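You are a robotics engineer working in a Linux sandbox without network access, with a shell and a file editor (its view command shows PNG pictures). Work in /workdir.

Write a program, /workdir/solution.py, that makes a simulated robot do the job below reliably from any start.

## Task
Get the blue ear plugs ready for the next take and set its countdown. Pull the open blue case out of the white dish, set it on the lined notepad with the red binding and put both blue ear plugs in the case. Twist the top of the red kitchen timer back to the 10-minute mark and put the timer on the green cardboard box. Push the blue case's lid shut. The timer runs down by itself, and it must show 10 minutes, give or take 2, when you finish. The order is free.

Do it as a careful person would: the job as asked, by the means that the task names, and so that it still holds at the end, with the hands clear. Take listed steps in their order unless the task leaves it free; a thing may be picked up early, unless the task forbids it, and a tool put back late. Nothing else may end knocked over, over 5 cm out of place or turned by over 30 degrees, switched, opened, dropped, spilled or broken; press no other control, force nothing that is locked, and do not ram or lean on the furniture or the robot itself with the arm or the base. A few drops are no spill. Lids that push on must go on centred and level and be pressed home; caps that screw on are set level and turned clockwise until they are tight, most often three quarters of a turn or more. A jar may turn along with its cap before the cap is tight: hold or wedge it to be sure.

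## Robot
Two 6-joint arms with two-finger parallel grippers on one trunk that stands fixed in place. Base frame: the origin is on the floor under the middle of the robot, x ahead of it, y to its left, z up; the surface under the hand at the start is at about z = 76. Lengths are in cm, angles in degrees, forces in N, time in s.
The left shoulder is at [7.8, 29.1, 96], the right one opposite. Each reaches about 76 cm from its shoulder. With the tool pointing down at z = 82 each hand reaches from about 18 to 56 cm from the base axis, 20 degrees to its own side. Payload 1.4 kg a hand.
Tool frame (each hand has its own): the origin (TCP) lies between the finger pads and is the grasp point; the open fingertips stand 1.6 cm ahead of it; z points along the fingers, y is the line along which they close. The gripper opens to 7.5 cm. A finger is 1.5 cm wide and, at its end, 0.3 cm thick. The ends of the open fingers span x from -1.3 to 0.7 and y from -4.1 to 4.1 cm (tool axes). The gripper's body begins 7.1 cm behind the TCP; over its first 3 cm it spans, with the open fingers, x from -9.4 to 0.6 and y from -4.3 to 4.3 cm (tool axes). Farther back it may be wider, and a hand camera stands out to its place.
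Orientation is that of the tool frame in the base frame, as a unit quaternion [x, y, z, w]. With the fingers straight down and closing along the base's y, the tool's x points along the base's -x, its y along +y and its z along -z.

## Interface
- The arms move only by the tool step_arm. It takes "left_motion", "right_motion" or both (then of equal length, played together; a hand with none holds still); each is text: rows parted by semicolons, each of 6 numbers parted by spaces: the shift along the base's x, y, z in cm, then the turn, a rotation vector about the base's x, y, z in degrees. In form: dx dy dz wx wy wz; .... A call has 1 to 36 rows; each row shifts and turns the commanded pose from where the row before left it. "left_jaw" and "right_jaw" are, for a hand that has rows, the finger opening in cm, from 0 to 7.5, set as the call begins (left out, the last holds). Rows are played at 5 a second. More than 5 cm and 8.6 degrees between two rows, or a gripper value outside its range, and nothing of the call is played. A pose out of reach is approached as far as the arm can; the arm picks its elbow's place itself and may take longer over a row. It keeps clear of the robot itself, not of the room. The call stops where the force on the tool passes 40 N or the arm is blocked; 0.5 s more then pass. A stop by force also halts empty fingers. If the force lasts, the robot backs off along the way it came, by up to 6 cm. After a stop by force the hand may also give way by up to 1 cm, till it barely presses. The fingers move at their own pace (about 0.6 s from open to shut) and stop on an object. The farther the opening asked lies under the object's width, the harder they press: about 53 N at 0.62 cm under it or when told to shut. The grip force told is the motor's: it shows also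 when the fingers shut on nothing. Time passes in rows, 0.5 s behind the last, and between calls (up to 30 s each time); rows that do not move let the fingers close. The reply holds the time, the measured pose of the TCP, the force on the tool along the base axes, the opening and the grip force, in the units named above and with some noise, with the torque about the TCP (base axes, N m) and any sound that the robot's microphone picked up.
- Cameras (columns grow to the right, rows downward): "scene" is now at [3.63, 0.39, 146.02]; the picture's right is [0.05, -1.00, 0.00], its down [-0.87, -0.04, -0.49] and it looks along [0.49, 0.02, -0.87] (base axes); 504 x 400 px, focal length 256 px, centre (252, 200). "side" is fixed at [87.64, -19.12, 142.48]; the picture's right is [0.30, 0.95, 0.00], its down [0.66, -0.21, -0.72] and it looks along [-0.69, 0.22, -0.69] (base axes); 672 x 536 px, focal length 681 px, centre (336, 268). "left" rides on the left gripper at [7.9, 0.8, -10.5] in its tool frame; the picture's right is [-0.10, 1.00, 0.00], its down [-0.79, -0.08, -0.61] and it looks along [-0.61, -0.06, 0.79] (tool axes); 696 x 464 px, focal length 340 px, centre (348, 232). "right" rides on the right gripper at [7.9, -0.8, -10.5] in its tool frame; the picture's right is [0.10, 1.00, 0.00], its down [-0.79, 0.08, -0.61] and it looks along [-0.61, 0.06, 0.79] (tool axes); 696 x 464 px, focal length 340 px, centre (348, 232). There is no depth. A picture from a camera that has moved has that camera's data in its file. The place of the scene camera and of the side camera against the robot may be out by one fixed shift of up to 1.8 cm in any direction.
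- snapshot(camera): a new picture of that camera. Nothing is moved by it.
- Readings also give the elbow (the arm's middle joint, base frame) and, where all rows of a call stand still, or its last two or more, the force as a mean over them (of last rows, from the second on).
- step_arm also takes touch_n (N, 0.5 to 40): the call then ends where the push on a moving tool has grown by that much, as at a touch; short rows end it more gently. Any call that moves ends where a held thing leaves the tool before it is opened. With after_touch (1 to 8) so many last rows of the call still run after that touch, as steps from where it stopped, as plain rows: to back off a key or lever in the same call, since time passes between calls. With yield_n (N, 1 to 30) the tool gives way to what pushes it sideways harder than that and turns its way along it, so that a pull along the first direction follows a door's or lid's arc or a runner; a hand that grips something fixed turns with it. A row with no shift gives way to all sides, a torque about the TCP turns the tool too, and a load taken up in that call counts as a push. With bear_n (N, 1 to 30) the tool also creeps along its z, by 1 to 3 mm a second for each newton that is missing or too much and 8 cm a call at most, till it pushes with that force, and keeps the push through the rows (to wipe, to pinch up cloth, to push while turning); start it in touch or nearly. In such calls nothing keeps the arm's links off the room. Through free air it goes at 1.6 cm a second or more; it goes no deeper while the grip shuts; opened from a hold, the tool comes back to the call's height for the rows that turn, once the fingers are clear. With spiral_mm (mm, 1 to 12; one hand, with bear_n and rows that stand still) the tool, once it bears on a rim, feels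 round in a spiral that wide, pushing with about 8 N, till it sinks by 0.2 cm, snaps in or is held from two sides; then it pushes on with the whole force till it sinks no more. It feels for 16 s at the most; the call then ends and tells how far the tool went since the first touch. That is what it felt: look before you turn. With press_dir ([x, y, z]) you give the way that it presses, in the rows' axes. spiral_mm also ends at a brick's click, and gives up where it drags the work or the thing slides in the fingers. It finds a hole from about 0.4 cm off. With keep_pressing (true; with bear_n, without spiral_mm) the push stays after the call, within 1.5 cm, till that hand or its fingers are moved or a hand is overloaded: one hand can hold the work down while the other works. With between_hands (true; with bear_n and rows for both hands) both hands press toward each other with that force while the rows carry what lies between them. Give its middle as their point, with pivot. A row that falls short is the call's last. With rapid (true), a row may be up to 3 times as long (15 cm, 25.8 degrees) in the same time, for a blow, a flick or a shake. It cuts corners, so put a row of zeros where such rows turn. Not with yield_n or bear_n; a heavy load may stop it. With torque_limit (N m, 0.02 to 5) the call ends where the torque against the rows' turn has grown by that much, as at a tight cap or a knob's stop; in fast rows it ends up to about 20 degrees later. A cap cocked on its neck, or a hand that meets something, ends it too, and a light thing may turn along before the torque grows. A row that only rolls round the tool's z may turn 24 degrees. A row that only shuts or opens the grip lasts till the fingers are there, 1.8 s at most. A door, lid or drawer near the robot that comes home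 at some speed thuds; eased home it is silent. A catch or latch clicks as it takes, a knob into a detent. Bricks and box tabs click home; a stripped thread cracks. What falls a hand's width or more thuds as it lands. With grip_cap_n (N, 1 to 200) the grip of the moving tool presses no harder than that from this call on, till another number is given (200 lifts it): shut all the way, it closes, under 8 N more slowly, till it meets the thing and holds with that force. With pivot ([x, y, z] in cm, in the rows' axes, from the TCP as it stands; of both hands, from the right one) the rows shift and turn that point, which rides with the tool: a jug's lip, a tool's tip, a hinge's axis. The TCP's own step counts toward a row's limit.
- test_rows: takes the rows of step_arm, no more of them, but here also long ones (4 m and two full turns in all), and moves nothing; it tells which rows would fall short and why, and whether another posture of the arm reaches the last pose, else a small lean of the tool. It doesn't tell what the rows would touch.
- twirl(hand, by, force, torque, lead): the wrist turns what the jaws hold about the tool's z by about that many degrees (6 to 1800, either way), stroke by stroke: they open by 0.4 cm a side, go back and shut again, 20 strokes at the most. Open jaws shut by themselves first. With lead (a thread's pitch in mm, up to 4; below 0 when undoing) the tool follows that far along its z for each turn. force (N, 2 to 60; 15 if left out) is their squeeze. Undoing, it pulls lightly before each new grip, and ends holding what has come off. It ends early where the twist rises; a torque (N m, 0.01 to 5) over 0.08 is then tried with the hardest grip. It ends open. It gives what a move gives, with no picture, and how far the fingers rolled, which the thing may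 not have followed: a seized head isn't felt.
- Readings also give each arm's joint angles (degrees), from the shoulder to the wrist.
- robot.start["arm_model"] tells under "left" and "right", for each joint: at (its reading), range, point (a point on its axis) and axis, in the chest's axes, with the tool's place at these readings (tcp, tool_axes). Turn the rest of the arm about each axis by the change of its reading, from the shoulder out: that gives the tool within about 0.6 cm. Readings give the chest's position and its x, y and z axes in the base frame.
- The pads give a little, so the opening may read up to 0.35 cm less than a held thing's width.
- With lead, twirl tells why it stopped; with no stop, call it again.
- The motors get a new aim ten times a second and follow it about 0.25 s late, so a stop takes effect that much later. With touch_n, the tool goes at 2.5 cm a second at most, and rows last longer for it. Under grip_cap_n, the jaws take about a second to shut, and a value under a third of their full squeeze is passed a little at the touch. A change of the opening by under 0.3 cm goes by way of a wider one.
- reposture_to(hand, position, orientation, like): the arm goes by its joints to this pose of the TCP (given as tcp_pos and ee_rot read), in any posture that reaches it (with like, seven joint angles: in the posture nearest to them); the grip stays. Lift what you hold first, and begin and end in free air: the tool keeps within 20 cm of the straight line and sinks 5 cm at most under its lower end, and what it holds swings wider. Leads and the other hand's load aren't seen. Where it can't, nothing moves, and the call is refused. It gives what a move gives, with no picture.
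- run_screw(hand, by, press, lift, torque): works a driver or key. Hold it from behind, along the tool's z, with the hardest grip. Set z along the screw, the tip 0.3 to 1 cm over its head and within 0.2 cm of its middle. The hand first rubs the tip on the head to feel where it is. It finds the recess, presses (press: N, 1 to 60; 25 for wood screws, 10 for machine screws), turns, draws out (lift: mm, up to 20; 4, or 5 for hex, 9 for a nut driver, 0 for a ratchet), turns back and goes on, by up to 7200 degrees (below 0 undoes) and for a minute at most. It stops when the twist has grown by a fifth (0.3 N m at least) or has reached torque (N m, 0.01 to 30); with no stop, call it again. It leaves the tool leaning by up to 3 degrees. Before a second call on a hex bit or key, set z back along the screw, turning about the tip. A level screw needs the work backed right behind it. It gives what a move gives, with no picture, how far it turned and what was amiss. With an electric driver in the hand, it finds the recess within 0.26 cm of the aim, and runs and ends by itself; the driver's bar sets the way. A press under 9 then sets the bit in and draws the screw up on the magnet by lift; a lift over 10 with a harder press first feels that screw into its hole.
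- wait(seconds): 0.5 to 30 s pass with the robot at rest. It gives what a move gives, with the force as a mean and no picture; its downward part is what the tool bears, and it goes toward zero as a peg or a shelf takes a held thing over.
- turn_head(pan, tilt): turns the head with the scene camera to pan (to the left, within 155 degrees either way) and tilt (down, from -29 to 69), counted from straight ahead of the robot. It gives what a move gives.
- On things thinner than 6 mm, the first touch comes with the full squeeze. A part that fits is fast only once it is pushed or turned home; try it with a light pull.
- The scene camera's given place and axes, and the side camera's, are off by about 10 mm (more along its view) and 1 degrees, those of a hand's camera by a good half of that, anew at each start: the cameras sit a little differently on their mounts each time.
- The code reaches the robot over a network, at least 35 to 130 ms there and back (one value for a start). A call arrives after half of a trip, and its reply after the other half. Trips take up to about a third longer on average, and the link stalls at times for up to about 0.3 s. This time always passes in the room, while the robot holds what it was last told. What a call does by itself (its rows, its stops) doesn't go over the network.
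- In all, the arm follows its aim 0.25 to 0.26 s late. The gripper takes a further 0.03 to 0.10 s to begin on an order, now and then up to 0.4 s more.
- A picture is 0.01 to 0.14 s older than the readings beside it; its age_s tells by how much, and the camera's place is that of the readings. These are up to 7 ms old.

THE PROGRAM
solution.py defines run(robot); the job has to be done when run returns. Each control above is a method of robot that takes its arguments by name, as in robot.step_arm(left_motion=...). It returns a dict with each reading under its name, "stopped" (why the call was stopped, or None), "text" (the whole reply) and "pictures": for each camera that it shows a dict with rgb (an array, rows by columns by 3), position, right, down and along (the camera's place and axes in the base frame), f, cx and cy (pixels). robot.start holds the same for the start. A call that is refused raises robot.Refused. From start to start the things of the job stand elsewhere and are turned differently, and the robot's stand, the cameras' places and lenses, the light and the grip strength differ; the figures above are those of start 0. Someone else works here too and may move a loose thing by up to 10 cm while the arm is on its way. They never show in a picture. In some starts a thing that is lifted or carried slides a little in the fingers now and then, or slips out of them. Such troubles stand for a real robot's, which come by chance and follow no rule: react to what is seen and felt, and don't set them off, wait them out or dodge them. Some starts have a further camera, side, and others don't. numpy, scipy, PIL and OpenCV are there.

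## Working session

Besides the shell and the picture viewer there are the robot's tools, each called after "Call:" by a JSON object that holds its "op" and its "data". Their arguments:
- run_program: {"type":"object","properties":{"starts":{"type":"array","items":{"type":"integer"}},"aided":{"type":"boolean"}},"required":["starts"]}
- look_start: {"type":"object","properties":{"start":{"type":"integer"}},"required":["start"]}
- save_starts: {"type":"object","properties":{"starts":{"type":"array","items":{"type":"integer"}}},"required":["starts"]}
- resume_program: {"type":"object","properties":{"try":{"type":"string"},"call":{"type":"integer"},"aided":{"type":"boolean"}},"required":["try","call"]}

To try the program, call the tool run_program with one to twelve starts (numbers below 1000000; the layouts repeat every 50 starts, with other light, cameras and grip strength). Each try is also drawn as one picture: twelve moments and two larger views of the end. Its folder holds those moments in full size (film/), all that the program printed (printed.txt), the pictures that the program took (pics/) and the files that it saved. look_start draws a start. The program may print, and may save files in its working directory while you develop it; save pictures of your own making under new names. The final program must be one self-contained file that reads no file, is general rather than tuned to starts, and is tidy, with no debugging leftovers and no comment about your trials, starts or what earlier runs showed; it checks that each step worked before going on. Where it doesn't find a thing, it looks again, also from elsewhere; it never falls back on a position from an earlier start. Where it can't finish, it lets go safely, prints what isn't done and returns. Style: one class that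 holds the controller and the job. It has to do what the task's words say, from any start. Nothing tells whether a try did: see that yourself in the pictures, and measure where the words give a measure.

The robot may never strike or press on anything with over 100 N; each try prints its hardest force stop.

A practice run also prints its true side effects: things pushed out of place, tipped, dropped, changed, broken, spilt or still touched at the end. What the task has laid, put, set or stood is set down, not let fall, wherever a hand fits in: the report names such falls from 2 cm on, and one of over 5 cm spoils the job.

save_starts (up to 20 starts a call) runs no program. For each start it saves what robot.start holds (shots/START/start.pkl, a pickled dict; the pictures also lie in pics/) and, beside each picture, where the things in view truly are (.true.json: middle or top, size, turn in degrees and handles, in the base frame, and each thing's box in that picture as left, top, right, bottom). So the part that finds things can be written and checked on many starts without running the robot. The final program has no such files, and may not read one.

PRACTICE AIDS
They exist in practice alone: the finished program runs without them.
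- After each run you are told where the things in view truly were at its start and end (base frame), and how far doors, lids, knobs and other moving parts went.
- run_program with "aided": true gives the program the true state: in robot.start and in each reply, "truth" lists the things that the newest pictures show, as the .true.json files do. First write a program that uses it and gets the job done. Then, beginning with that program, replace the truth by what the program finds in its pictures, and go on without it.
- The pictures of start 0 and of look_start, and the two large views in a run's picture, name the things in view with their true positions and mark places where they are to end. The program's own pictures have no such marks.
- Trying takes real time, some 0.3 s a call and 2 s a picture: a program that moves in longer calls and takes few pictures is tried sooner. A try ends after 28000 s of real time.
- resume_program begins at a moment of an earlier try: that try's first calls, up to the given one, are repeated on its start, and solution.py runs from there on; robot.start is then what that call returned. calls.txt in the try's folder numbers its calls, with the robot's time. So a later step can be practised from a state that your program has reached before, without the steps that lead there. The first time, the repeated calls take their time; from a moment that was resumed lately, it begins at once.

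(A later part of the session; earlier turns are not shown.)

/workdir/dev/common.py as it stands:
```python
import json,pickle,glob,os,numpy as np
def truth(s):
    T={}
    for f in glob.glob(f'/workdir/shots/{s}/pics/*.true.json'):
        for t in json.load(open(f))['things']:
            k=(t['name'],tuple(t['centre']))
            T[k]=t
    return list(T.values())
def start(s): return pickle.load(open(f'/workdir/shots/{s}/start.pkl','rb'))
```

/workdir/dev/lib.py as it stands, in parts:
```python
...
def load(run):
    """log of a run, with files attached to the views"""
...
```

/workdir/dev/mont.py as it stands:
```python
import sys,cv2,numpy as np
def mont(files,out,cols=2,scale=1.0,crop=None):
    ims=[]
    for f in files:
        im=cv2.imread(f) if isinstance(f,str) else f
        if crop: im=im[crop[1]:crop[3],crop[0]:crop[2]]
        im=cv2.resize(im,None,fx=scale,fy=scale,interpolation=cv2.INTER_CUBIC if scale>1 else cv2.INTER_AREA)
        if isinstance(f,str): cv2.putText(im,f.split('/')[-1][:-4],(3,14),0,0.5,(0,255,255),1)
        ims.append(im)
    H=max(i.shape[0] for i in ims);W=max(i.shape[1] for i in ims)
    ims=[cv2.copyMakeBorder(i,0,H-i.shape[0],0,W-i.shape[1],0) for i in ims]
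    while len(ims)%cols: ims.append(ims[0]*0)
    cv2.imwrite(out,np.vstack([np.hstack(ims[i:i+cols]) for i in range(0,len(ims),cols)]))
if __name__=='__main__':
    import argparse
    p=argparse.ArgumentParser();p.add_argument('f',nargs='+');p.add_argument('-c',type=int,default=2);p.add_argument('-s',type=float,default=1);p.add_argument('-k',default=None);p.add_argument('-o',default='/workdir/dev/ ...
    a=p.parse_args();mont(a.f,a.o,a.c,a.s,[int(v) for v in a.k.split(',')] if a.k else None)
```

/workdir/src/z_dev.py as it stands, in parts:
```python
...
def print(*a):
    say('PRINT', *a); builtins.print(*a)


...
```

```bash
cd /workdir && sed -n 300,570p src/d_job.py; cat src/z_dev.py; cat dev/mk.sh dev/sum.py dev/w.sh
```

```text
                self.travel(hand, hover(self.plug_grasp(plug, *at_plug), height), PLUG_JAW)
            else:
                self.settle(hand, hover(self.plug_grasp(plug, *at_plug), height), 0.35)
            plug = self.see_plug(hand, plug)
            if plug is None:
                raise RuntimeError('the plug is no longer where it was')
        self.settle(hand, self.plug_grasp(plug, *at_plug), np.array([0.2, 0.2, 0.1]))
        self.picture(hand); true('plugs')  #DEV
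        self.pick_up(hand, 'plug', plug, 9, (0.3, 1.4), 2.5)
        middle = (self.load.offset + 0.56 * UP @ self.load.axes) * [1, 0, 1]
        self.picture(hand, True); say('      middle', middle)  #DEV
        side = self.free_side(at_case[0])
        self.approach(hand, 'case', lambda: self.plug_berth(side, *at_case, middle), (4.5, 1.3), None)
        self.check_load()
        self.settle(hand, raised(self.plug_berth(side, *at_case, middle), 0.7), np.array([0.1, 0.1, 0.25]))
        self.settle(hand, self.plug_berth(side, *at_case, middle), 0.15, 2)
        self.dev_release(hand, side, at_case, middle)  #DEV
        self.grip(hand, PAR['open'])
        self.load = None
        self.plugs_laid += 1
        self.plugs_in += 1
        true('plugs', 'case')  #DEV
        self.withdraw(hand, 5)
        self.inspect_case()

    def inspect_case(self):
        """Look into the case and count the plugs."""
        case, solids, points = self.pose('case'), self.solids(), gripper_points(5.4)

        def viewpoint(skew, lean):
            return tool_at(case[:3], tool_axes(case[3] + 180 + skew, lean), np.array([4.0, 0, 9.0]))

        hand, skew, lean = self.choose(
            'look into the case', product(HANDS, range(-90, 91, 30), range(-8, 50, 8)),
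            lambda hand, skew, lean: abs(skew) / 5 + abs(lean + 3) + apart(self.tool(hand)[0], case) / 2,
            lambda hand, *turned: self.risk(hand, [viewpoint(*turned)], points, solids))
        self.travel(hand, viewpoint(skew, lean), 5.4)
        view = self.look(hand, 'case')
        self.packed_plugs = plugs_in_case(view, self.pose('case'))
        self.plugs_in = min(len(self.packed_plugs), 2 - bool(view.plugs))
        view.tag = 'inspect'; say('      INSIDE', view.match, self.packed_plugs); true('plugs', 'case')  #DEV

    # ------------------------------------------------------------ the lid

    def shut_lid(self):
        if self.find_case()[4] > 52:
            self.swing_lid()
        else:
            self.press_lid()

    def swing_lid(self):
        """Tip the lid forward by its rim. The hinge is so stiff that a push from behind would only slide the case."""
        solids, points = self.solids('case', 'notepad'), gripper_points(5.4)
        needed = self.pose('case')[4] - 35

        def on_rim(skew, lean, swung=0.0):
            case = self.pose('case')
            spot = on_lid(case, case[4] - swung, 1.8 * UP) - swung / 400 * UP
            return tool_at(spot, tool_axes(case[3] + 180, lean - swung) @ turn(UP * skew), np.array([-0.3, 0, 0.8]))

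        def stroke_risk(hand, skew, lean, swing):
            ends = [on_rim(skew, lean), on_rim(skew, lean, swing + 2)]
            return self.risk(hand, ends + [hover(pose, 4.5) for pose in ends], points, solids)

        hand, skew, lean, swing = self.choose(
            'swing the lid', product(HANDS, (0, 180), range(-20, 46, 5), needed * np.array([1, 0.87, 0.55, 0.4, 0.25])),
            lambda hand, skew, lean, swing: needed - swing + skew / 3 + abs(lean - swing / 2 - 5) / 4, stroke_risk)
        self.approach(hand, 'case', lambda: on_rim(skew, lean), (4, 0), 5.4)
        if self.grip(hand, 0, 15) > 3.3:
            self.go(hand, *[on_rim(skew, lean, swung) for swung in np.linspace(0, swing, int(swing / 6) + 2)[1:]])
            self.renew('case', self.pose('case') - [0, 0, 0, 0, swing], 0.15)
        true('case', 'lid')  #DEV
        self.grip(hand, 5.4)
        self.withdraw(hand, 4)
        self.look(hand, 'case')
        self.tell('case'); true('case', 'lid', 'plugs')  #DEV

    def press_lid(self):
        """Push the lid down with the shut fingers until its catch clicks."""
        solids, points = self.solids('case', 'notepad'), gripper_points(0)

        def touch(skew, lean, share=1.0):
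            case = self.pose('case')
            return tool_at(on_lid(case, share * max(case[4], 0), np.array([-0.8, 0, LID_TOP])),
                           tool_axes(case[3] + 180 + skew, lean))

        hand, skew, lean = self.choose(
            'press the lid', product(HANDS, range(-180, 180, 30), range(0, 40, 5)),
            lambda hand, skew, lean: abs(skew) / 5 + abs(lean - 10) + apart(self.tool(hand)[0], self.pose('case')) / 5,
            lambda hand, *turned: self.risk(hand, [touch(*turned, 0), hover(touch(*turned), 4)], points, solids))
        self.approach(hand, 'case', lambda: touch(skew, lean), (3,), None)
        self.grip(hand, 0)
        self.go(hand, *[touch(skew, lean, share) for share in np.linspace(1, 0, 5)],
                raised(touch(skew, lean, 0), -1.5), pace=0.6, rest=1)
        clicked = 'click' in str(self.reply.get('heard'))
        self.renew('case', self.pose('case') * [1, 1, 1, 1, 0], 0.15)
        self.go(hand, hover(touch(skew, lean), 3.5), pace=1.5)
        self.grip(hand, WIDE)
        self.look(hand, 'case')
        self.tell('case'); true('case', 'lid', 'plugs')  #DEV
        self.latched = self.pose('case')[4] < (8 if clicked else 1.5)

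    # ------------------------------------------------------------ the timer

    def minutes(self):
        return (self.ringing_time - self.reply['time']) / 60

    def timer_on_box(self):
        return (self.known >= {'timer', 'box'} and
                (abs(within(self.pose('box'), self.pose('timer'))[:2]) < (1.4, 2.4)).all())

    def timer_grasp(self, yaw, lean, height):
        return tool_at(self.pose('timer')[:3] + height * UP, tool_axes(yaw, lean), UP * TIP)

    def straddle_timer(self, hand, yaw, lean, height):
        """Bring the fingers around the timer. The last picture is taken while the camera is still above its top."""
        place, axes = self.timer_grasp(yaw, lean, height)
        too_low = max(self.pose('timer')[2] + TIMER_HEIGHT + 2 - (place + axes @ self.arms[hand].mount[0])[2], 0)
        view = self.approach(hand, 'timer', lambda: self.timer_grasp(yaw, lean, height), (8.2 - height, too_low), WIDE)
        self.settle(hand, self.timer_grasp(yaw, lean, height), 0.2)
        return view

    def note_dial(self, view):
        """Learn from a close picture of the timer when it will ring."""
        reading = read_dial(view, view.found['timer'].pose)
        say('      dial', vars(reading)); true('timer', 'dial')  #DEV
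        if reading.mark is not None:
            self.mark = reading.mark
        if reading.past is None:
            return
        second, best = np.sort(reading.tens)[-2:]
        if best > 0.7 and best - second > 0.18:
            minutes = reading.past + 10 * reading.tens.argmax()
        elif self.ringing_time is not None:
            minutes = self.minutes() + wrap(reading.past - self.minutes(), 10)
        else:
            return
        self.ringing_time, self.dial_read = self.reply['time'] + 60 * minutes, True

    def read_timer(self):
        """Look at the timer from one side after another until its scale can be read at the mark."""
        self.find('timer')
        solids, points, tried = self.solids(), gripper_points(WIDE), []
        while not self.dial_read:
            if len(tried) > 5:
                raise RuntimeError('the timer cannot be read')

            def cost(hand, yaw, lean):
                facing = abs(wrap(yaw if self.mark is None else yaw + 180 - self.mark)) / (8 if self.mark is None else 2)
                return (facing + abs(lean - 25) + apart(self.pose('timer'), self.arms[hand].points[0]) +
                        sum(max(60 - abs(wrap(yaw - other)), 0) for other in tried))

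            hand, yaw, lean = self.choose(
                'look at the timer', product(HANDS, range(-180, 180, 15), range(15, 60, 10)), cost,
                lambda hand, yaw, lean: self.risk(hand, [self.timer_grasp(yaw, lean, 8)], points, solids))
            tried.append(yaw)
            self.note_dial(self.approach(hand, 'timer', lambda: self.timer_grasp(yaw, lean, 4), (4,), WIDE))
            if not self.dial_read:
                self.note_dial(self.straddle_timer(hand, yaw, lean, 4.4))
                self.withdraw(hand, 3.5)

    def twist_timer(self):
        """Turn the top to the 10-minute mark, bearing down so that the base stays put."""
        self.find('timer')
        solids, points = self.solids('timer'), gripper_points(WIDE)
        twist = np.clip(6 * (self.minutes() - 10.45), -60, 60)

        def stroke(yaw, lean, height):
            return [self.timer_grasp(yaw + share * twist, lean, height) for share in np.linspace(-0.5, 0.5, 9)]

        hand, yaw, lean = self.choose(
            'twist the timer', product(HANDS, range(-90, 91, 15), range(0, 58, 3)),
            lambda hand, yaw, lean: abs(yaw) / 8 + 2 * lean + apart(self.tool(hand)[0], self.pose('timer')) / 5,
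            lambda hand, yaw, lean: self.risk(hand, stroke(yaw, lean, 4)[::8] + stroke(yaw, lean, 8)[::8], points, solids))
        self.straddle_timer(hand, yaw - twist / 2, lean, 4.4)
        if self.grip(hand, 0, 35) > 5.6:
            self.dial_read, self.ringing_time = False, self.ringing_time - 7 * twist
            self.go(hand, *stroke(yaw, lean, 4.2)[:1] * 2, *stroke(yaw, lean, 4.2), push=12, pace=1)
        self.grip(hand, WIDE)
        self.renew('timer', self.pose('timer'), 0.15)
        self.withdraw(hand, 3)
        self.note_dial(self.look(hand, 'timer'))

    def move_timer(self):
        """Stand the timer on the middle of the box."""
        self.find('timer', 'box')
        solids, points, grasps = self.solids('timer') + [TABLE_TOP], gripper_points(WIDE), {}

        def height(lean):
            return max(2.4, (lean - 34) / 6)

        def stand(yaw, lean):
            return tool_at(self.pose('box')[:3] + (BOX_HEIGHT + height(lean)) * UP, tool_axes(yaw, lean), UP * TIP)

        def grasp_risk(hand, yaw, lean):
            pose = self.timer_grasp(yaw, lean, height(lean))
            return self.risk(hand, [pose, raised(pose, 4), hover(pose, 6)], points, solids)

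        def pair_risk(hand, last_yaw, lean):
            if (hand, lean) not in grasps:
                grasps[hand, lean] = cheapest(
                    product(range(-90, 91, 10)), lambda yaw: abs(yaw - self.bearing(hand, self.pose('timer')) / 2) / 5,
                    lambda yaw: grasp_risk(hand, yaw, lean))
            pose = stand(last_yaw, lean)
            return grasps[hand, lean][1] + self.risk(hand, [pose, raised(pose, 2.4), hover(pose, 6)], points, solids)

        hand, last_yaw, lean = self.choose(
            'take the timer to the box', product(HANDS, range(-60, 61, 10), range(10, 64, 4)),
            lambda hand, yaw, lean: lean + abs(yaw - self.bearing(hand, self.pose('box'))) / 5, pair_risk)
        yaw, = grasps[hand, lean][0]
        self.approach(hand, 'box', lambda: stand(last_yaw, lean), (6,), WIDE)
        self.straddle_timer(hand, yaw, lean, height(lean))
        self.pick_up(hand, 'timer', self.pose('timer'), 30, (5.6, 6.6), 2.0)
        for _ in range(3):
            aimed = self.pose('box')
            self.travel(hand, raised(stand(last_yaw, lean), 2.0))
            self.look('scene')
            view = self.look(hand)
            if apart(aimed, self.pose('box')) < 1 and colour_share(view, 'green', BOX_SPOTS, self.pose('box')) > 0.6:
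                break
        else:
            raise RuntimeError('the box is no longer where it was')
        say('      green', colour_share(view, 'green', BOX_SPOTS, self.pose('box')))  #DEV
        self.set_down(self.pose('box')[:3] + BOX_HEIGHT * UP, stand(last_yaw, lean)[1])
        self.note_dial(self.look(hand, 'timer'))

    # ------------------------------------------------------------ the job

    def to_do(self):
        """The steps that are still open, each with what is amiss."""
        timer_set = self.dial_read and abs(self.minutes() - 10.2) < (1.5 if self.timer_on_box() else 0.7)
        steps = [(self.move_case, 'the case is not on the notepad', not self.case_on_notepad()),
                 (self.pack_plug, 'the plugs are not both in the case, which is left open', self.plugs_in < 2),
                 (self.shut_lid, 'the lid is not shut', self.plugs_in == 2 and not self.latched),
                 (self.twist_timer if self.dial_read else self.read_timer, 'the timer is not set', not timer_set),
                 (self.move_timer, 'the timer is not on the box', not self.timer_on_box())]
        return {step: amiss for step, amiss, is_open in steps if is_open}

    def survey(self):
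        """Look with both hands, then take them out of the scene camera's way."""
        self.drive({hand: [SURVEYING] for hand in HANDS}, WIDE, rest=2)
        for hand in HANDS:
            self.look(hand)
        self.drive({hand: [PARKED] for hand in HANDS})
        self.look('scene')

    def run(self):
        self.take(self.robot.turn_head(pan=0, tilt=58))
        self.drive({hand: [] for hand in HANDS}, WIDE, rest=3)
        for hand in HANDS:
            self.calibrate_camera(hand)
            self.look(hand)
        self.survey()
        tries = Counter()
        while steps := [step for step in self.to_do() if tries[step] < MOST_TRIES]:
            tries[steps[0]] += 1
            say('STEP', steps[0].__name__)  #DEV
            try:
                steps[0]()
                if not self.to_do():
                    for hand in HANDS:
                        self.park(hand)
                    self.survey()
            except (RuntimeError, self.robot.Refused) as trouble:
                print('Setback:', trouble)
                self.recover()
        print('Not done: ' + '; '.join(self.to_do().values()) if self.to_do() else
              f'Done; the timer shows {self.minutes():.1f} minutes.')

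    # ---- development helpers
    def trace(self, view, fit):
        DEV.cur.append('%s%s(%.0f)' % ('!' if fit.surprise > 25 else '', fit.name[:3], fit.surprise))

    def dev_release(self, hand, side, at_case, middle):
        v = self.picture(hand); v.tag = 'release'
        place, axes = self.tool(hand); S = turn(UP * (self.pose('case')[3] + 180 + at_case[0]))
        est = (place + axes @ middle - self.pose('case')[:3]) @ S
        if 'plugs' in DEV.T:
            c = np.array(DEV.T[TN['case']]['centre']) - 0.8 * UP
            t = min(DEV.T['plugs'], key=lambda t: apart(t['centre'], c))
            say('      RELEASE side', side, 'est', est, 'true', (t['centre'] - c) @ S, 'yaw', round(wrap(t['yaw'] - yaw_of(S[:, 0]))), 'tilt', t.get('tilt'))
        true('plugs', 'case')


import pickle, time, builtins
np.set_printoptions(precision=2, suppress=True, linewidth=200)
DEV = SimpleNamespace(cur=[], log=[], moves=[], T={}, out=[], calls=[])
TN = {'notepad': 'test log pad', 'box': 'large ear plug box', 'timer': 'kitchen timer', 'dish': 'drying dish', 'case': 'ear plug case', 'lid': 'ear plug case lid', 'dial': 'dial'}


PAR = dict(z=1.8, side=0.5, open=1.3)


def print(*a):
    say('PRINT', *a); builtins.print(*a)


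def say(*a):
    DEV.out.append(' '.join(str(x) for x in a))


def note(r):
    pl = [t for t in r.get('truth', []) if t['name'] == 'two-flange ear plug']
    pl = [t for t in pl if t['centre'][0] < 70]
    for t in r.get('truth', []):
        if t['centre'][0] < 74 or 'case' not in t['name']: DEV.T[t['name']] = t
    if pl: DEV.T['plugs'] = pl


def true(*names):
    o = []
    for n in names:
        for t in (DEV.T.get('plugs', []) if n == 'plugs' else [DEV.T[TN[n]]] if TN[n] in DEV.T else []):
            o.append('%s %s %s %s %s' % (n, t['centre'], t.get('yaw', ''), t.get('tilt', ''), t.get('now', '')))
    if o: say('      TRUE', ' | '.join(o))


class Tap:
    def __init__(s, robot): s._r = robot; s.start = robot.start; s.Refused = robot.Refused; note(robot.start); DEV.calls.append(('start', {}, robot.start))
    def __getattr__(s, n):
        def f(**k):
            r = getattr(s._r, n)(**k); note(r)
            DEV.calls.append((n, k, {a: ({c: {x: y for x, y in p.items() if x != 'rgb'} for c, p in b.items()} if a == 'pictures' else b) for a, b in r.items()}))
            return r
        return f


class DevJob(EarPlugJob):
    def play(self, paths, jaw, options):
        before = {h: self.arms[h].joints for h in paths}
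        ok = super().play(paths, jaw, options); r = self.reply
        extra = {k: v for k, v in r.items() if not (k.startswith(('left_', 'right_', 'chest', 'head', 'left joints', 'right joints')) or k in ('stopped', 'text', 'time', 'truth', 'pictures'))}
        for h in paths:
            a = self.arms[h]; DEV.moves.append((h, before[h], np.array(paths[h]), a.aim, a.joints, ok, r[h + '_force']))
            p, R = self.tool(h)
            say('#%d t=%.1f' % (len(DEV.calls) - 1, r['time']), h[0], p, 'y%.0f l%.0f' % (yaw_of(np.cross(R[:, 1], UP)), np.degrees(np.arcsin(-R[2, 0]))), 'e', self.reading(h)[0] - forward(a, a.aim)[0],
                'F', r[h + '_force'], 'gap', r[h + '_finger_gap'], r[h + '_grip_force'], (r['stopped'] or '')[:70], extra or '')
        return ok
    def picture(self, camera, *a):
        v = super().picture(camera, *a); v.tool = self.tool(camera) if camera in HANDS else None; v.load = self.load; v.est = {n: self.pose(n) for n in self.known}; v.n = len(DEV.calls) - 1; v.truth = dict(DEV.T); DEV.log.append(v); v.gap = self.gap(camera) if camera in HANDS else 0
        if len(DEV.log) > 6: DEV.log[-7] = slim(DEV.log[-7])
        return v
    def look(self, camera, *a, **k):
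        DEV.cur = []; t = time.process_time()
        try: super().look(camera, *a, **k)
        finally: v = DEV.log[-1]; v.est = {n: self.pose(n) for n in self.known}; say('   #%d look' % v.n, camera, ' '.join(DEV.cur), 'plugs', [p[:2].round(1) for p in v.plugs], '%.1fs' % (time.process_time() - t))
        return v
    def tell(self, *names):
        say('      EST', ' | '.join('%s %s' % (n, self.pose(n)) for n in names))


def slim(v):
    return SimpleNamespace(**{k: x for k, x in vars(v).items() if k not in ('rgb', 'masks', 'hidden', 'blobs')})


def run(robot):
    job = DevJob(Tap(robot))
    try:
        job.run()
    except BaseException:
        import traceback; say(traceback.format_exc()); raise
    finally:
        open('out.txt', 'w').write('\n'.join(DEV.out) + '\n')
        pickle.dump(dict(views=[slim(v) for v in DEV.log], moves=DEV.moves, state=job.state, arms=job.arms, slots=job.slots, calls=DEV.calls), open('log.pkl', 'wb'))


#!/bin/bash
cd /workdir; cat src/a_geo.py src/b_vis.py src/c_ctl.py $(ls src/d_*.py 2>/dev/null) src/z_dev.py "$@" > solution.py; python3 -m py_compile solution.py && echo built
import sys,glob,re,pickle,numpy as np
# sum.py first [last]: one line per try, plus notable lines
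a=int(sys.argv[1]);b=int(sys.argv[2]) if len(sys.argv)>2 and sys.argv[2].isdigit() else 9999
pat=sys.argv[-1] if not sys.argv[-1].isdigit() else 'PRINT|Traceback|!'
for d in sorted(glob.glob('/workdir/runs/*_start*'),key=lambda d:(int(d.split('/')[-1].split('_')[0]),int(d.split('start')[-1]))):
    n=int(d.split('/')[-1].split('_')[0])
    if not a<=n<=b: continue
    try: L=open(d+'/out.txt').read().split('\n')
    except Exception: print(d,'no out'); continue
    steps=''.join({'move_case':'C','pack_plug':'P','swing_lid':'S','press_lid':'L','shut_lid':'L','read_timer':'R','twist_timer':'T','move_timer':'M'}.get(l.split()[1],'?') for l in L if l.startswith('STEP'))
    t=[l for l in L if re.match(r'#\d+ t=',l)][-1].split()[:2]
    print('==',d.split('/')[-1],steps,*t); last=''
    for l in L:
        m=re.match(r'\s*(#\d+)',l)
        if m: last=m[1]
        if re.search(pat,l): print('  ',last,re.sub(r'\s+',' ',l.replace('array','').replace('np.float64',''))[:170])
#!/bin/bash
# w.sh run from to
sed -n "/#$2 /,/#$3 /p" /workdir/runs/$1/out.txt | sed 's/array//g; s/  */ /g; s/\b0\././g; s/np.float64//g; s/\[ /[/g; s/ \]/]/g; s/,//g; s/ e \[[^]]*\]//; s/hand out of reach approached as far as the arm can//' | grep -v 'choose get there (0 0) 0' | cut -c1-${4:-220}
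```

```bash
cd /workdir && python3 dev/sum.py 20 'PRINT|Traceback'; cat dev/lib.py; cat dev/ed.py
```

```text
== 020_start3 CPPLLLRTTM #158 t=201.4
   #118 PRINT Setback: the timer is no longer where it was
   #159 PRINT Done; the timer shows 9.7 minutes.
== 020_start7 CPPLLLRTM #160 t=211.2
   #161 PRINT Done; the timer shows 9.8 minutes.
== 020_start11 CPPLLLRTM #171 t=229.8
   #172 PRINT Done; the timer shows 10.0 minutes.
== 020_start13 CPPLLRTMM #173 t=226.0
   #140 PRINT Setback: the right hand did not get there: stopped in row 8 (right hand): the held thing left the tool; the commanded pose is now the measured one
   #174 PRINT Done; the timer shows 9.5 minutes.
== 020_start14 CPPLLLRTM #158 t=191.7
   #159 PRINT Done; the timer shows 10.0 minutes.
== 020_start15 CPPLLLRTMMT #174 t=235.2
   #133 PRINT Setback: the right hand did not get there: something is in its way
   #175 PRINT Done; the timer shows 9.7 minutes.
== 020_start17 CPPPPPPPLLLLRTM #208 t=303.2
   #63 PRINT Setback: the plug is no longer where it was
   #71 PRINT Setback: the plug is no longer where it was
   #79 PRINT Setback: the plug is no longer where it was
   #87 PRINT Setback: the plug is no longer where it was
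   #95 PRINT Setback: the plug is no longer where it was
   #125 PRINT Setback: the right hand did not get there: it fell short
   #209 PRINT Done; the timer shows 9.9 minutes.
== 020_start18 CPPLLLRTM #167 t=219.5
   #168 PRINT Done; the timer shows 10.0 minutes.
== 020_start19 CPPLLLRTMM #159 t=207.2
   #132 PRINT Setback: the timer is no longer where it was
   #160 PRINT Done; the timer shows 9.5 minutes.
== 020_start20 CPPLLRTM #157 t=189.1
   #158 PRINT Done; the timer shows 10.0 minutes.
== 020_start21 CPPLLLRTM #162 t=189.2
   #163 PRINT Done; the timer shows 10.0 minutes.
== 020_start28 CPPLLLLRTM #162 t=212.1
   #86 PRINT Setback: the case is no longer where it was
   #163 PRINT Done; the timer shows 10.0 minutes.
import sys,time,pickle,json,glob
from common import *
from mont import mont
for f in ('a_geo','b_vis'): exec(compile(open(f'/workdir/src/{f}.py').read(),f'/workdir/src/{f}.py','exec'))
np.set_printoptions(precision=2,suppress=True,linewidth=200)
def draw(v,im,parts,col=(0,255,255),k=1,o=(0,0)):
    for P in parts:
        cv2.polylines(im,[cv2.convexHull(np.round((((project(v,P)-o)+0.5)*k-0.5)*16).astype(np.int32))],True,col,1,cv2.LINE_AA,4)
TN={'notepad':'test log pad','box':'large ear plug box','timer':'kitchen timer','dish':'drying dish','case':'ear plug case','plug':'two-flange ear plug'}

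def load(run):
    """log of a run, with files attached to the views"""
    d=glob.glob(f'/workdir/runs/{run}*')[0] if not run.startswith('/') else run
    if os.path.isdir(f'/workdir/runs/{run}'): d=f'/workdir/runs/{run}'
    L=pickle.load(open(d+'/log.pkl','rb'))
    fs=sorted(f for f in glob.glob(d+'/pics/*.png') if not f.split('/')[-1].startswith('000'))
    snaps=[i for i,c in enumerate(L['calls']) if c[0]=='snapshot']
    fs=fs[len(fs)-len(snaps):]
    L['files']=dict(zip(snaps,fs))
    for v in L['views']: v.file=L['files'][v.n]
    L['by']={v.n:v for v in L['views']}
    return L
def full(v):
    rgb=cv2.imread(v.file)[...,::-1]
    w=open_picture(dict(rgb=rgb,right=v.axes[:,0],down=v.axes[:,1],along=v.axes[:,2],position=v.place,f=v.focal,cx=v.centre[0]+.5,cy=v.centre[1]+.5))
    for k,x in vars(v).items(): setattr(w,k,x)
    w.raw=rgb
    return w
def crop(v,pt,half,k,parts=(),cols=((0,255,255),(0,0,255),(0,255,0),(255,0,255))):
    c=np.round(project(v,np.array(pt,float))).astype(int) if len(pt)==3 else np.array(pt,int)
    im=cv2.copyMakeBorder(cv2.imread(v.file),400,400,400,400,0)
    c=np.clip(c,-100,[790,560]);o=c-half
    im=im[o[1]+400:o[1]+400+2*half,o[0]+400:o[0]+400+2*half]
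    im=cv2.resize(im,None,fx=k,fy=k,interpolation=cv2.INTER_CUBIC)
    for P,col in zip(parts,cols*3): draw(v,im,P,col,k,o)
    cv2.putText(im,'#%d'%v.n,(3,14),0,0.5,(0,255,255),1)
    return im
def ed(f,*pairs):
    p='/workdir/src/'+f; s=open(p).read()
    for a,b in zip(pairs[::2],pairs[1::2]):
        assert s.count(a)==1,(s.count(a),a)
        s=s.replace(a,b)
    open(p,'w').write(s)
def cut(f,a,b,new):
    p='/workdir/src/'+f; s=open(p).read(); i=s.index(a); j=s.index(b,i+1) if b else len(s)
    open(p,'w').write(s[:i]+new+s[j:])
```

```bash
cd /workdir && dev/w.sh 020_start17 54 73 200; echo ...; dev/w.sh 020_start17 95 130 200
```

```text
#54 t=58.7 l [32.5 -1.65 79.64] y-50 l0 F [-1.8 1.6 .0] gap 1.32 .0 
 TRUE plugs [32.5 -2.1 77.4] 129.0 19 | plugs [20.9 2.6 76.6] 167.0 7 | case [32.2 -2.2 77.5] -140.0 0 
#55 t=60.2 l [32.44 -1.57 84.45] y-50 l-0 F [-1.2 .8 -1.0] gap 1.32 .0 
 choose look into the case ('left' -30 0) 9
#56 t=61.7 l [33.2 -5.86 85.68] y-80 l-0 F [-6.6 10.3 -1.2] gap 5.44 .1 
 #57 look left box(1) cas(23) not(1) plugs [] .5s
 INSIDE [(.83) (.24)] [([.05 -.45 .  .])]
 TRUE plugs [32.5 -1.8 77.4] 133.0 19 | plugs [20.9 2.6 76.6] 167.0 7 | case [32.2 -1.9 77.5] -136.0 0 
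STEP pack_plug
 choose take a close look ('left' 0 0 13) 34
#58 t=65.1 l [21.01 2.43 90.64] y-62 l0 F [2.9 -4.0 .3] gap 7.5 .1 
 #59 look left dis(1) not(-6) plugs [([21.1 2.7])] .4s
 plug [21.14 2.67 75.96 166.37 -5.04]
 choose take a plug to the case ('left' 180 -8 0) 21
 berth (0 0 0)
#60 t=69.1 l [21.26 2.57 82.29] y-14 l-8 F [-1.0 -.1 2.2] gap 2.64 .0 
 #61 look left plugs [([21.1 2.8])] .3s
 plug [21.1 2.84 75.97 166.17 -3.34]
#62 t=70.8 l [21.08 2.91 79.77] y-14 l-8 F [-.4 -.1 1.9] gap 2.64 .1 
 settle [.01 .06 -.02]
 #63 look left plugs [] .2s
PRINT Setback: the plug is no longer where it was
#64 t=77.5 l [26.84 48.59 102.14] y-28 l8 F [2.7 -.6 1.2] gap 2.64 .1 
 #65 look scene box(-2) tim(-1) dis(-0) not(-1) plugs [] .3s
STEP pack_plug
 choose take a close look ('left' 0 0 13) 44
#66 t=82.3 l [20.64 3.12 90.46] y-61 l-0 F [-2.2 5.2 -.6] gap 7.5 .2 
 #67 look left dis(0) not(-7) plugs [([21.1 2.7])] .4s
 plug [21.13 2.69 75.98 165.68 -5.11]
 choose take a plug to the case ('left' 180 -8 0) 21
 berth (0 0 0)
 choose get there (0 0) 2
#68 t=85.9 l [21.2 2.78 82.25] y-14 l-8 F [-2.3 1.3 1.3] gap 2.64 .1 
 #69 look left plugs [([21.2 2.8])] .2s
 plug [21.16 2.8 75.99 166.1 -3.41]
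#70 t=87.5 l [21.12 2.81 79.81] y-14 l-8 F [.3 .1 1.9] gap 2.64 .2 
 settle [-.01 . -.]
 #71 look left plugs [] .3s
PRINT Setback: the plug is no longer where it was
#72 t=94.4 l [26.79 48.57 102.01] y-28 l8 F [3.3 -.7 1.9] gap 2.64 .0 
 #73 look scene box(-2) tim(-1) dis(-0) not(-0) plugs [] .3s
...
 #95 look left plugs [] .2s
PRINT Setback: the plug is no longer where it was
#96 t=143.9 l [26.91 48.68 101.99] y-28 l8 F [1.8 -.6 .5] gap 2.64 .1 
 #97 look scene box(-2) tim(-1) dis(-0) not(-1) plugs [] .2s
STEP pack_plug
 choose take a close look ('left' 0 0 13) 44
#98 t=148.5 l [20.85 3.34 90.59] y-61 l-0 F [-2.8 6.4 -1.0] gap 7.5 .0 
 #99 look left dis(0) not(-7) plugs [([21.2 2.7])] .4s
 plug [21.16 2.71 75.95 165.55 -4.72]
 choose take a plug to the case ('left' 180 -8 0) 21
 berth (0 0 0)
#100 t=151.8 l [21.35 2.78 82.29] y-14 l-8 F [-2.0 2.4 2.2] gap 2.64 .0 
 #101 look left plugs [([21.2 2.8])] .3s
 plug [21.22 2.82 75.97 166.08 -3.28]
#102 t=153.4 l [21.3 2.89 79.74] y-14 l-8 F [2.2 -3.8 -.7] gap 2.64 .0 
 settle [.11 .06 -.06]
 #103 look left plugs [([21.4 2.7])] .2s
 plug [21.41 2.74 75.87 164.74 -.62]
#104 t=155.0 l [21.27 2.76 77.76] y-15 l-8 F [.2 1.0 1.4] gap 2.64 .2 
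 settle [.02 -.02 .07]
 TRUE plugs [32.5 -1.8 77.4] 133.0 19 | plugs [20.9 2.6 76.6] 167.0 7 
#106 t=156.0 l [21.27 2.81 77.77] y-15 l-8 F [-2.3 3.2 .7] gap 2.64 .1 
#107 t=158.0 l [21.32 2.77 77.78] y-15 l-8 F [-1.1 .0 1.1] gap .84 9.2 
#108 t=159.2 l [21.48 2.72 80.41] y-15 l-8 F [3.4 -5.4 -2.7] gap .84 9.4 
 middle [-.28 -. 1.32]
 choose get there (0 -4) 4
#110 t=161.2 l [31.85 -2.19 84.45] y-50 l-0 F [-.4 -1.0 .9] gap .84 9.7 
 #111 look left dis(2) !cas(26) cas(-0) not(-9) plugs [] .4s
#112 t=163.1 l [32.11 -2.26 81.26] y-42 l0 F [-.7 -.9 2.2] gap .84 9.5 
 settle [.03 -.07 .14]
 #113 look left dis(0) cas(-0) not(-8) plugs [] .3s
#114 t=164.4 l [32.03 -2.28 80.6] y-42 l0 F [.1 .5 1.4] gap .84 9.6 
 settle [-.05 -.08 .08]
#115 t=165.3 l [32.05 -2.23 79.89] y-42 l0 F [.3 -.3 2.3] gap .84 9.7 
 settle [-.03 -.03 .07]
 RELEASE side -.5 est [. -.55 1.87] true [.16 .27 .7] yaw 179 tilt 19
 TRUE plugs [32.6 -2.0 77.4] 138.0 19 | plugs [31.8 -2.3 78.7] 140.0 15 | case [32.3 -2.1 77.5] -131.0 0 
#117 t=166.3 l [32.06 -2.19 79.92] y-42 l0 F [-1.9 .9 .6] gap .84 9.7 
#118 t=167.1 l [32.04 -2.2 79.93] y-42 l0 F [-1.5 1.7 -.6] gap 1.34 .1 
 TRUE plugs [32.6 -2.0 77.4] 138.0 18 | plugs [31.7 -2.6 77.5] 131.0 28 | case [32.3 -2.1 77.5] -131.0 0 
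#119 t=168.6 l [32.01 -2.08 84.76] y-42 l-0 F [1.0 -1.1 -2.5] gap 1.34 .0 
 choose look into the case ('left' 0 0) 9
#120 t=169.8 l [35.61 -4.57 85.67] y-41 l-0 F [-10.0 9.8 -1.9] gap 5.34 .1 
 #121 look left box(1) dis(1) cas(9) not(-3) plugs [] .4s
 INSIDE [(.67) (.57)] [([-.2  -.35 .  351.]) ([.2 .8 .  351.])]
 TRUE plugs [32.5 -2.0 77.4] 136.0 19 | plugs [31.6 -2.6 77.5] 130.0 28 | case [32.2 -2.1 77.5] -133.0 0 
STEP shut_lid
 choose swing the lid ('right' 0 35 (85.1634448049913)) 3
#122 t=176.2 l [26.68 48.7 101.89] y-28 l8 F [-1.7 -3.0 -3.2] gap 5.34 .1 
#123 t=180.9 r [28.4 1.36 84.42] y-42 l35 F [-2.9 -7.4 .6] gap 5.4 .1 
 #124 look right box(1) cas(4) not(-20) plugs [] .5s
#125 t=182.9 r [29.13 1.23 82.02] y-42 l34 F [-.2 .2 1.5] gap 5.4 .1 {'right ': "row 4 (row 4: the arm would meet the robot's body; short by .8 cm and .0 degrees)"}
PRINT Setback: the right hand did not get there: it fell short
#126 t=189.8 r [26.98 -47.78 102.06] y29 l8 F [2.9 -1.1 1.6] gap 5.4 .0 
 #127 look scene box(-2) tim(-1) dis(-0) not(-0) plugs [] .2s
STEP shut_lid
 choose swing the lid ('right' 0 5 (46.99311725668872)) 45
#128 t=195.8 r [29.49 .3 84.09] y-42 l5 F [-3.2 -5.1 .3] gap 5.4 .0 
 #129 look right box(2) dis(5) cas(8) not(-11) plugs [] .5s
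#130 t=198.2 r [29.79 .36 80.18] y-42 l5 F [-1.1 -1.7 1.9] gap 5.4 .1 
```

```bash
cd /workdir/dev && cat > t1.py <<'E'
from lib import *
L=load('020_start17')
ims=[]
for n in (61,63,71,103):
    v=L['by'][n]
    ims.append(cv2.imread(v.file))
mont(ims,2)
E
python3 t1.py; cat mont.py common.py | head -40
```

```text
import sys,cv2,numpy as np
def mont(files,out,cols=2,scale=1.0,crop=None):
    ims=[]
    for f in files:
        im=cv2.imread(f) if isinstance(f,str) else f
        if crop: im=im[crop[1]:crop[3],crop[0]:crop[2]]
        im=cv2.resize(im,None,fx=scale,fy=scale,interpolation=cv2.INTER_CUBIC if scale>1 else cv2.INTER_AREA)
        if isinstance(f,str): cv2.putText(im,f.split('/')[-1][:-4],(3,14),0,0.5,(0,255,255),1)
        ims.append(im)
    H=max(i.shape[0] for i in ims);W=max(i.shape[1] for i in ims)
    ims=[cv2.copyMakeBorder(i,0,H-i.shape[0],0,W-i.shape[1],0) for i in ims]
    while len(ims)%cols: ims.append(ims[0]*0)
    cv2.imwrite(out,np.vstack([np.hstack(ims[i:i+cols]) for i in range(0,len(ims),cols)]))
if __name__=='__main__':
    import argparse
    p=argparse.ArgumentParser();p.add_argument('f',nargs='+');p.add_argument('-c',type=int,default=2);p.add_argument('-s',type=float,default=1);p.add_argument('-k',default=None);p.add_argument('-o',default='/workdir/dev/m.png')
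    a=p.parse_args();mont(a.f,a.o,a.c,a.s,[int(v) for v in a.k.split(',')] if a.k else None)
import json,pickle,glob,os,numpy as np
def truth(s):
    T={}
    for f in glob.glob(f'/workdir/shots/{s}/pics/*.true.json'):
        for t in json.load(open(f))['things']:
            k=(t['name'],tuple(t['centre']))
            T[k]=t
    return list(T.values())
def start(s): return pickle.load(open(f'/workdir/shots/{s}/start.pkl','rb'))Traceback (most recent call last):
  File "/workdir/dev/t1.py", line 7, in <module>
    mont(ims,2)
    ~~~~^^^^^^^
  File "/workdir/dev/mont.py", line 13, in mont
    cv2.imwrite(out,np.vstack([np.hstack(ims[i:i+cols]) for i in range(0,len(ims),cols)]))
    ~~~~~~~~~~~^^^^^^^^^^^^^^^^^^^^^^^^^^^^^^^^^^^^^^^^^^^^^^^^^^^^^^^^^^^^^^^^^^^^^^^^^^^
cv2.error: OpenCV(4.12.0) :-1: error: (-5:Bad argument) in function 'imwrite'
> Overload resolution failed:
>  - Expected 'filename' to be a str or path-like object
>  - Expected 'filename' to be a str or path-like object
```

View /workdir/dev/m.png

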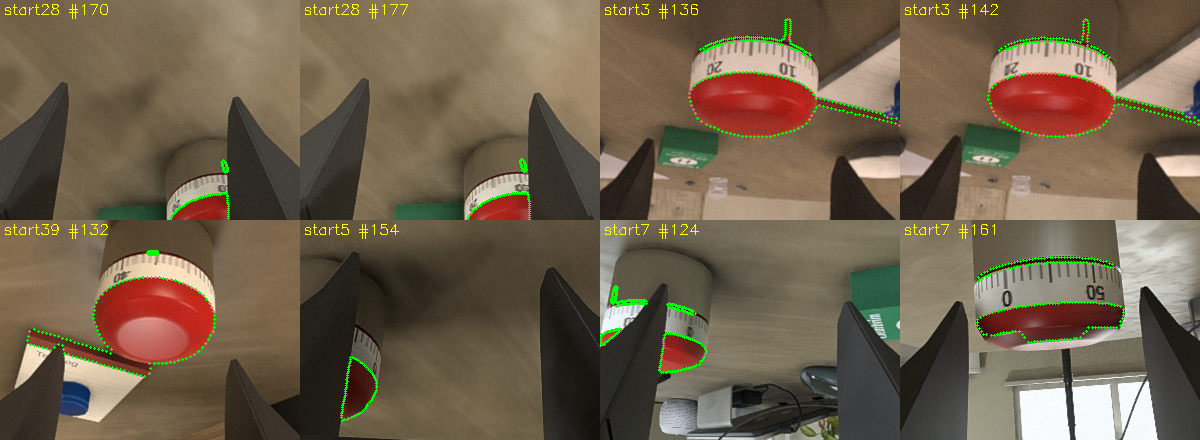

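```bash
cd /workdir/dev && sed -i "s/mont(ims,2)/mont(ims,'m.png',2,0.8)/" t1.py && python3 t1.py
```

```text
(no output)
```

View /workdir/dev/m.png

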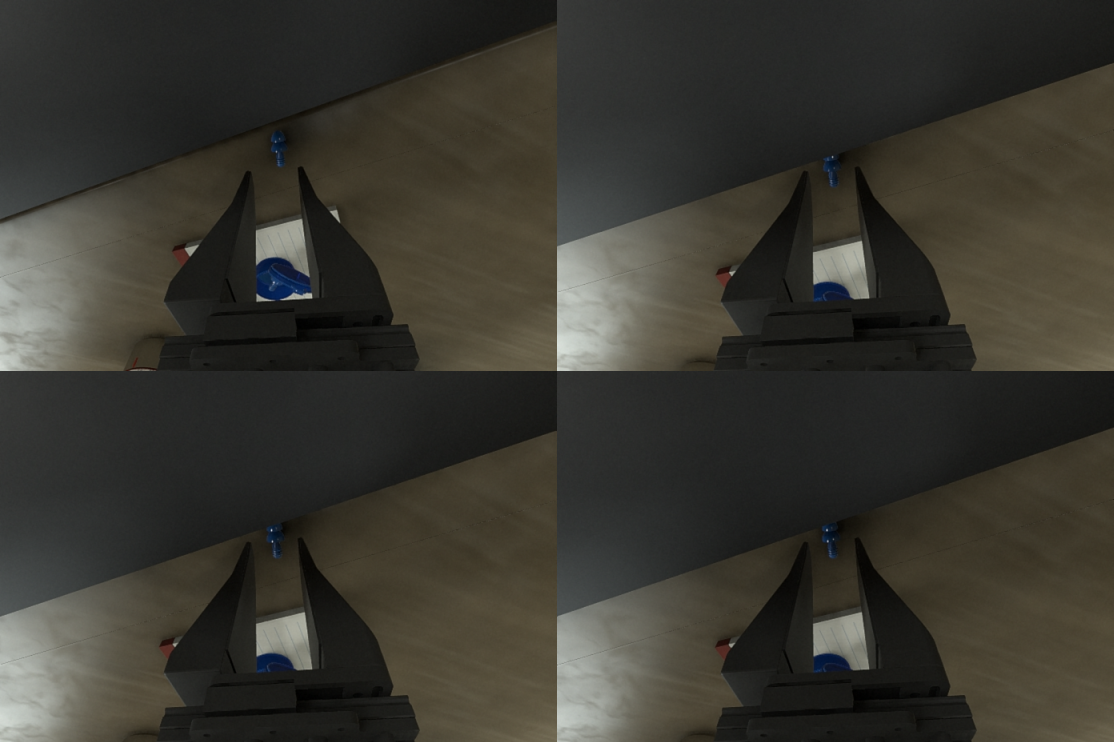

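```bash
cd /workdir && dev/w.sh 020_start15 104 140 190
```

```text
 #104 look left cas(-0) not(-21) plugs [] .3s
 EST case [34.81 14.5 76.63 145.25 33.97]
 TRUE case [35.0 14.7 77.5] -125.0 0 | lid [34.6 14.9 79.7] 32.1 | plugs [35.1 15.1 77.4] -34.0 19 | plugs [34.2 14.5 77.4] 120.0 89 
STEP shut_lid
 choose press the lid ('left' 0 10) 0
#105 t=129.7 l [34.42 14.95 84.96] y-34 l10 F [2.7 -2.9 .1] gap 5.4 .0 
 #106 look left box(2) dis(1) cas(3) not(-7) plugs [] .5s
#107 t=131.0 l [34.41 14.85 84.92] y-35 l10 F [1.8 -.7 .9] gap 5.4 .0 
#108 t=132.2 l [34.4 14.87 84.92] y-34 l10 F [2.0 -1.0 -.2] gap .0 39.7 
#109 t=135.9 l [34.99 14.47 80.35] y-35 l10 F [-1.9 1.5 13.6] gap .0 39.9 {'heard': 'click'}
#110 t=137.5 l [35.06 14.47 83.85] y-35 l10 F [2.6 -.7 -2.7] gap .0 40.0 
#111 t=138.3 l [35.11 14.52 83.83] y-34 l10 F [-4.7 1.9 -.4] gap .0 40.2 
#112 t=139.5 l [35.08 14.47 83.85] y-34 l10 F [-1.9 1.8 .7] gap 7.5 .0 
 #113 look left box(1) dis(1) cas(0) not(-7) plugs [] .3s
 EST case [34.91 14.47 76.63 145.99 1.72]
 TRUE case [35.0 14.7 77.5] -125.0 0 | lid [35.1 14.6 78.7] -.0 | plugs [35.2 15.1 77.4] -33.0 19 | plugs [34.3 14.4 77.4] 120.0 90 
STEP read_timer
 choose look at the timer ('right' 0 25) 34
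#114 t=143.4 l [26.38 47.74 101.9] y-29 l7 F [-3.8 -3.9 -3.9] gap 7.5 .1 
#115 t=146.9 r [34.3 -15.4 84.85] y-0 l24 F [-1.1 -1.0 .3] gap 7.5 .0 
 #116 look right box(1) tim(1) dis(6) plugs [] .2s
 dial {'mark': (181.0) 'past': (5.0) 'q': (.6903810916929841) 'tens': ([.19 .78 .44 .41 .32 .23])}
 TRUE timer [36.0 -15.0 77.7] -90.0 0 | dial [36.0 -15.0 80.8] 89.5
STEP twist_timer
 choose twist the timer ('right' 0 0) 0
#117 t=149.2 r [35.96 -15.31 85.63] y-13 l0 F [-4.0 -1.0 -.2] gap 7.5 .0 
 #118 look right tim(1) dis(1) plugs [] .3s
#119 t=151.2 r [35.98 -15.18 81.81] y-14 l-0 F [-.6 -.7 1.9] gap 7.5 .0 
 settle [-.05 -.02 -.08]
 #120 look right tim(0) plugs [] .2s
#121 t=152.3 r [36.01 -15.19 81.87] y-14 l-0 F [.7 -.5 -1.0] gap 7.5 .0 
 settle [-.03 -.03 -.02]
#122 t=153.1 r [36. -15.21 81.78] y-14 l-0 F [-.4 -.2 .3] gap 7.5 .1 
#123 t=154.3 r [36.01 -15.19 81.8] y-14 l-0 F [1.3 1.7 -.3] gap 6.09 30.8 
#124 t=157.7 r [35.87 -15.12 81.62] y13 l-1 F [-2.2 -.7 13.3] gap 6.09 31.1 
#125 t=158.5 r [35.88 -15.14 81.8] y13 l-1 F [-.5 -.1 -.8] gap 6.09 31.2 
#126 t=159.5 r [35.92 -15.13 81.78] y13 l-0 F [1.9 1.4 .0] gap 7.5 .1 
#127 t=160.9 r [35.9 -15.22 84.79] y13 l-0 F [4.4 1.5 -1.3] gap 7.5 .0 
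 #128 look right box(0) tim(-0) plugs [] .2s
 dial {'mark': (180.5) 'past': (.41666666666666785) 'q': (.8978953992385409) 'tens': ([.13 .54 .27 .28 .35 .19])}
 TRUE timer [36.0 -15.1 77.7] -90.0 0 | dial [36.0 -15.1 80.8] 62.4
STEP move_timer
 choose take the timer to the box ('right' 20 26) 27
#129 t=165.4 r [57.91 -11.18 88.4] y20 l26 F [-13.2 -4.3 -2.2] gap 7.5 .0 
 #130 look right box(1) plugs [] .2s
#131 t=168.1 r [33.96 -15.44 85.67] y10 l26 F [5.1 3.4 -.6] gap 7.5 .2 
 #132 look right box(0) tim(18) dis(3) plugs [] .3s
#133 t=170.4 r [37.28 -14.06 81.47] y10 l31 F [-.7 -.2 7.1] gap 7.48 .1 
 settle [2.03 1.14 1.7]
PRINT Setback: the right hand did not get there: something is in its way
#134 t=176.0 r [26.98 -48.09 102.03] y32 l7 F [-1.8 2.5 -3.7] gap 7.5 .2 
 #135 look scene box(-0) !tim(52) tim(-1) dis(-0) not(-0) plugs [] .3s
STEP move_timer
 choose take the timer to the box ('right' 20 26) 26
#136 t=181.7 r [57.93 -11.47 88.43] y20 l26 F [-10.2 -4.6 -1.5] gap 7.5 .2 
 #137 look right box(2) plugs [] .2s
#138 t=184.7 r [30.92 -9.27 85.82] y20 l26 F [4.6 3.5 -1.3] gap 7.5 .0 
 #139 look right tim(0) cas(1) plugs [] .3s
#140 t=187.2 r [32.2 -9.07 79.64] y20 l26 F [.3 1.0 2.6] gap 7.5 .0 
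```

```bash
cd /workdir/dev && cat > t1.py <<'E'
from common import *
o=[]
for s in range(50):
    if os.path.isdir(f'/workdir/shots/{s}'):
        d=[t for t in truth(s) if t['name']=='dial']
        o.append((s,d[0].get('now') if d else None))
print(o)
E
python3 t1.py
```

```text
[(0, 104.2), (1, 104.2), (2, 104.2), (3, 104.2), (4, 104.2), (5, 104.1), (6, 104.2), (7, 104.1), (8, 104.2), (9, 104.2), (10, 104.2), (11, 104.2), (12, 104.2), (13, 104.2), (14, 104.2), (15, 104.2), (16, 104.2), (17, 104.2), (18, 104.2), (19, 104.2), (20, 104.2), (21, 104.2), (22, 104.2), (23, 104.2), (24, 104.1), (25, 104.2), (26, 104.2), (27, 104.1), (28, 104.2), (29, 104.2), (30, 104.2), (31, 104.3), (32, 104.0), (33, 104.2), (34, 104.2), (35, 104.2), (36, 104.2), (37, 104.3), (38, 104.1), (39, 104.0)]
```

```bash
cd /workdir/dev && cat moved.py; for r in 020_start15 020_start3 020_start19 020_start28 020_start13; do echo == $r; python3 moved.py $r | grep -v -i 'plug \|lid' | cut -c1-170 | tail -14; done
```

```text
from lib import *
# moved.py run...: when did things truly move
for r in sys.argv[1:]:
  for d in sorted(glob.glob(f'/workdir/runs/{r}')):
    L=pickle.load(open(d+'/log.pkl','rb')); last={}; o=[]
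    for i,c in enumerate(L['calls']):
        for t in c[2].get('truth',[]):
            k={v:k for k,v in TN.items()}.get(t['name'])
            if k in (None,'plug') or (k=='case' and t['centre'][0]>72): continue
            if k in last and apart(last[k][1],t['centre'])>0.8: o.append('#%d-%d %s %s>%s'%(last[k][0],i,k,last[k][1][:2],t['centre']))
            last[k]=(i,t['centre'])
    print(d.split('/')[-1],'; '.join(o))
== 020_start15
020_start15 #21-22 case [49.8, 9.1]>[35.4, 14.6, 79.6]; #132-133 timer [35.8, -14.6]>[33.5, -8.5, 77.7]; #147-148 timer [32.5, -9.1]>[59.3, -10.8, 81.4]
== 020_start3
020_start3 #23-24 case [54.7, 13.9]>[40.5, 2.7, 79.9]; #116-117 timer [41.0, -10.0]>[46.3, -15.2, 77.7]; #142-143 timer [46.3, -15.2]>[45.4, -15.6, 78.9]; #143-144 timer 
== 020_start19
020_start19 #22-23 case [54.8, 4.1]>[41.4, 4.3, 79.7]; #129-130 timer [41.0, -20.0]>[48.3, -22.2, 77.7]; #143-144 timer [48.3, -22.2]>[47.5, -22.4, 78.9]; #144-145 timer 
== 020_start28
020_start28 #22-23 case [59.8, 9.1]>[42.8, 14.8, 79.8]; #146-147 timer [46.0, -14.8]>[45.1, -15.2, 78.8]; #147-148 timer [45.1, -15.2]>[62.3, -13.7, 81.4]
== 020_start13
020_start13 #24-25 case [59.9, 13.9]>[39.9, 6.6, 79.7]; #94-95 case [39.1, 6.5]>[40.4, 5.7, 77.5]; #138-139 timer [46.0, -10.0]>[45.0, -10.6, 78.6]; #139-140 timer [45.0,
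```

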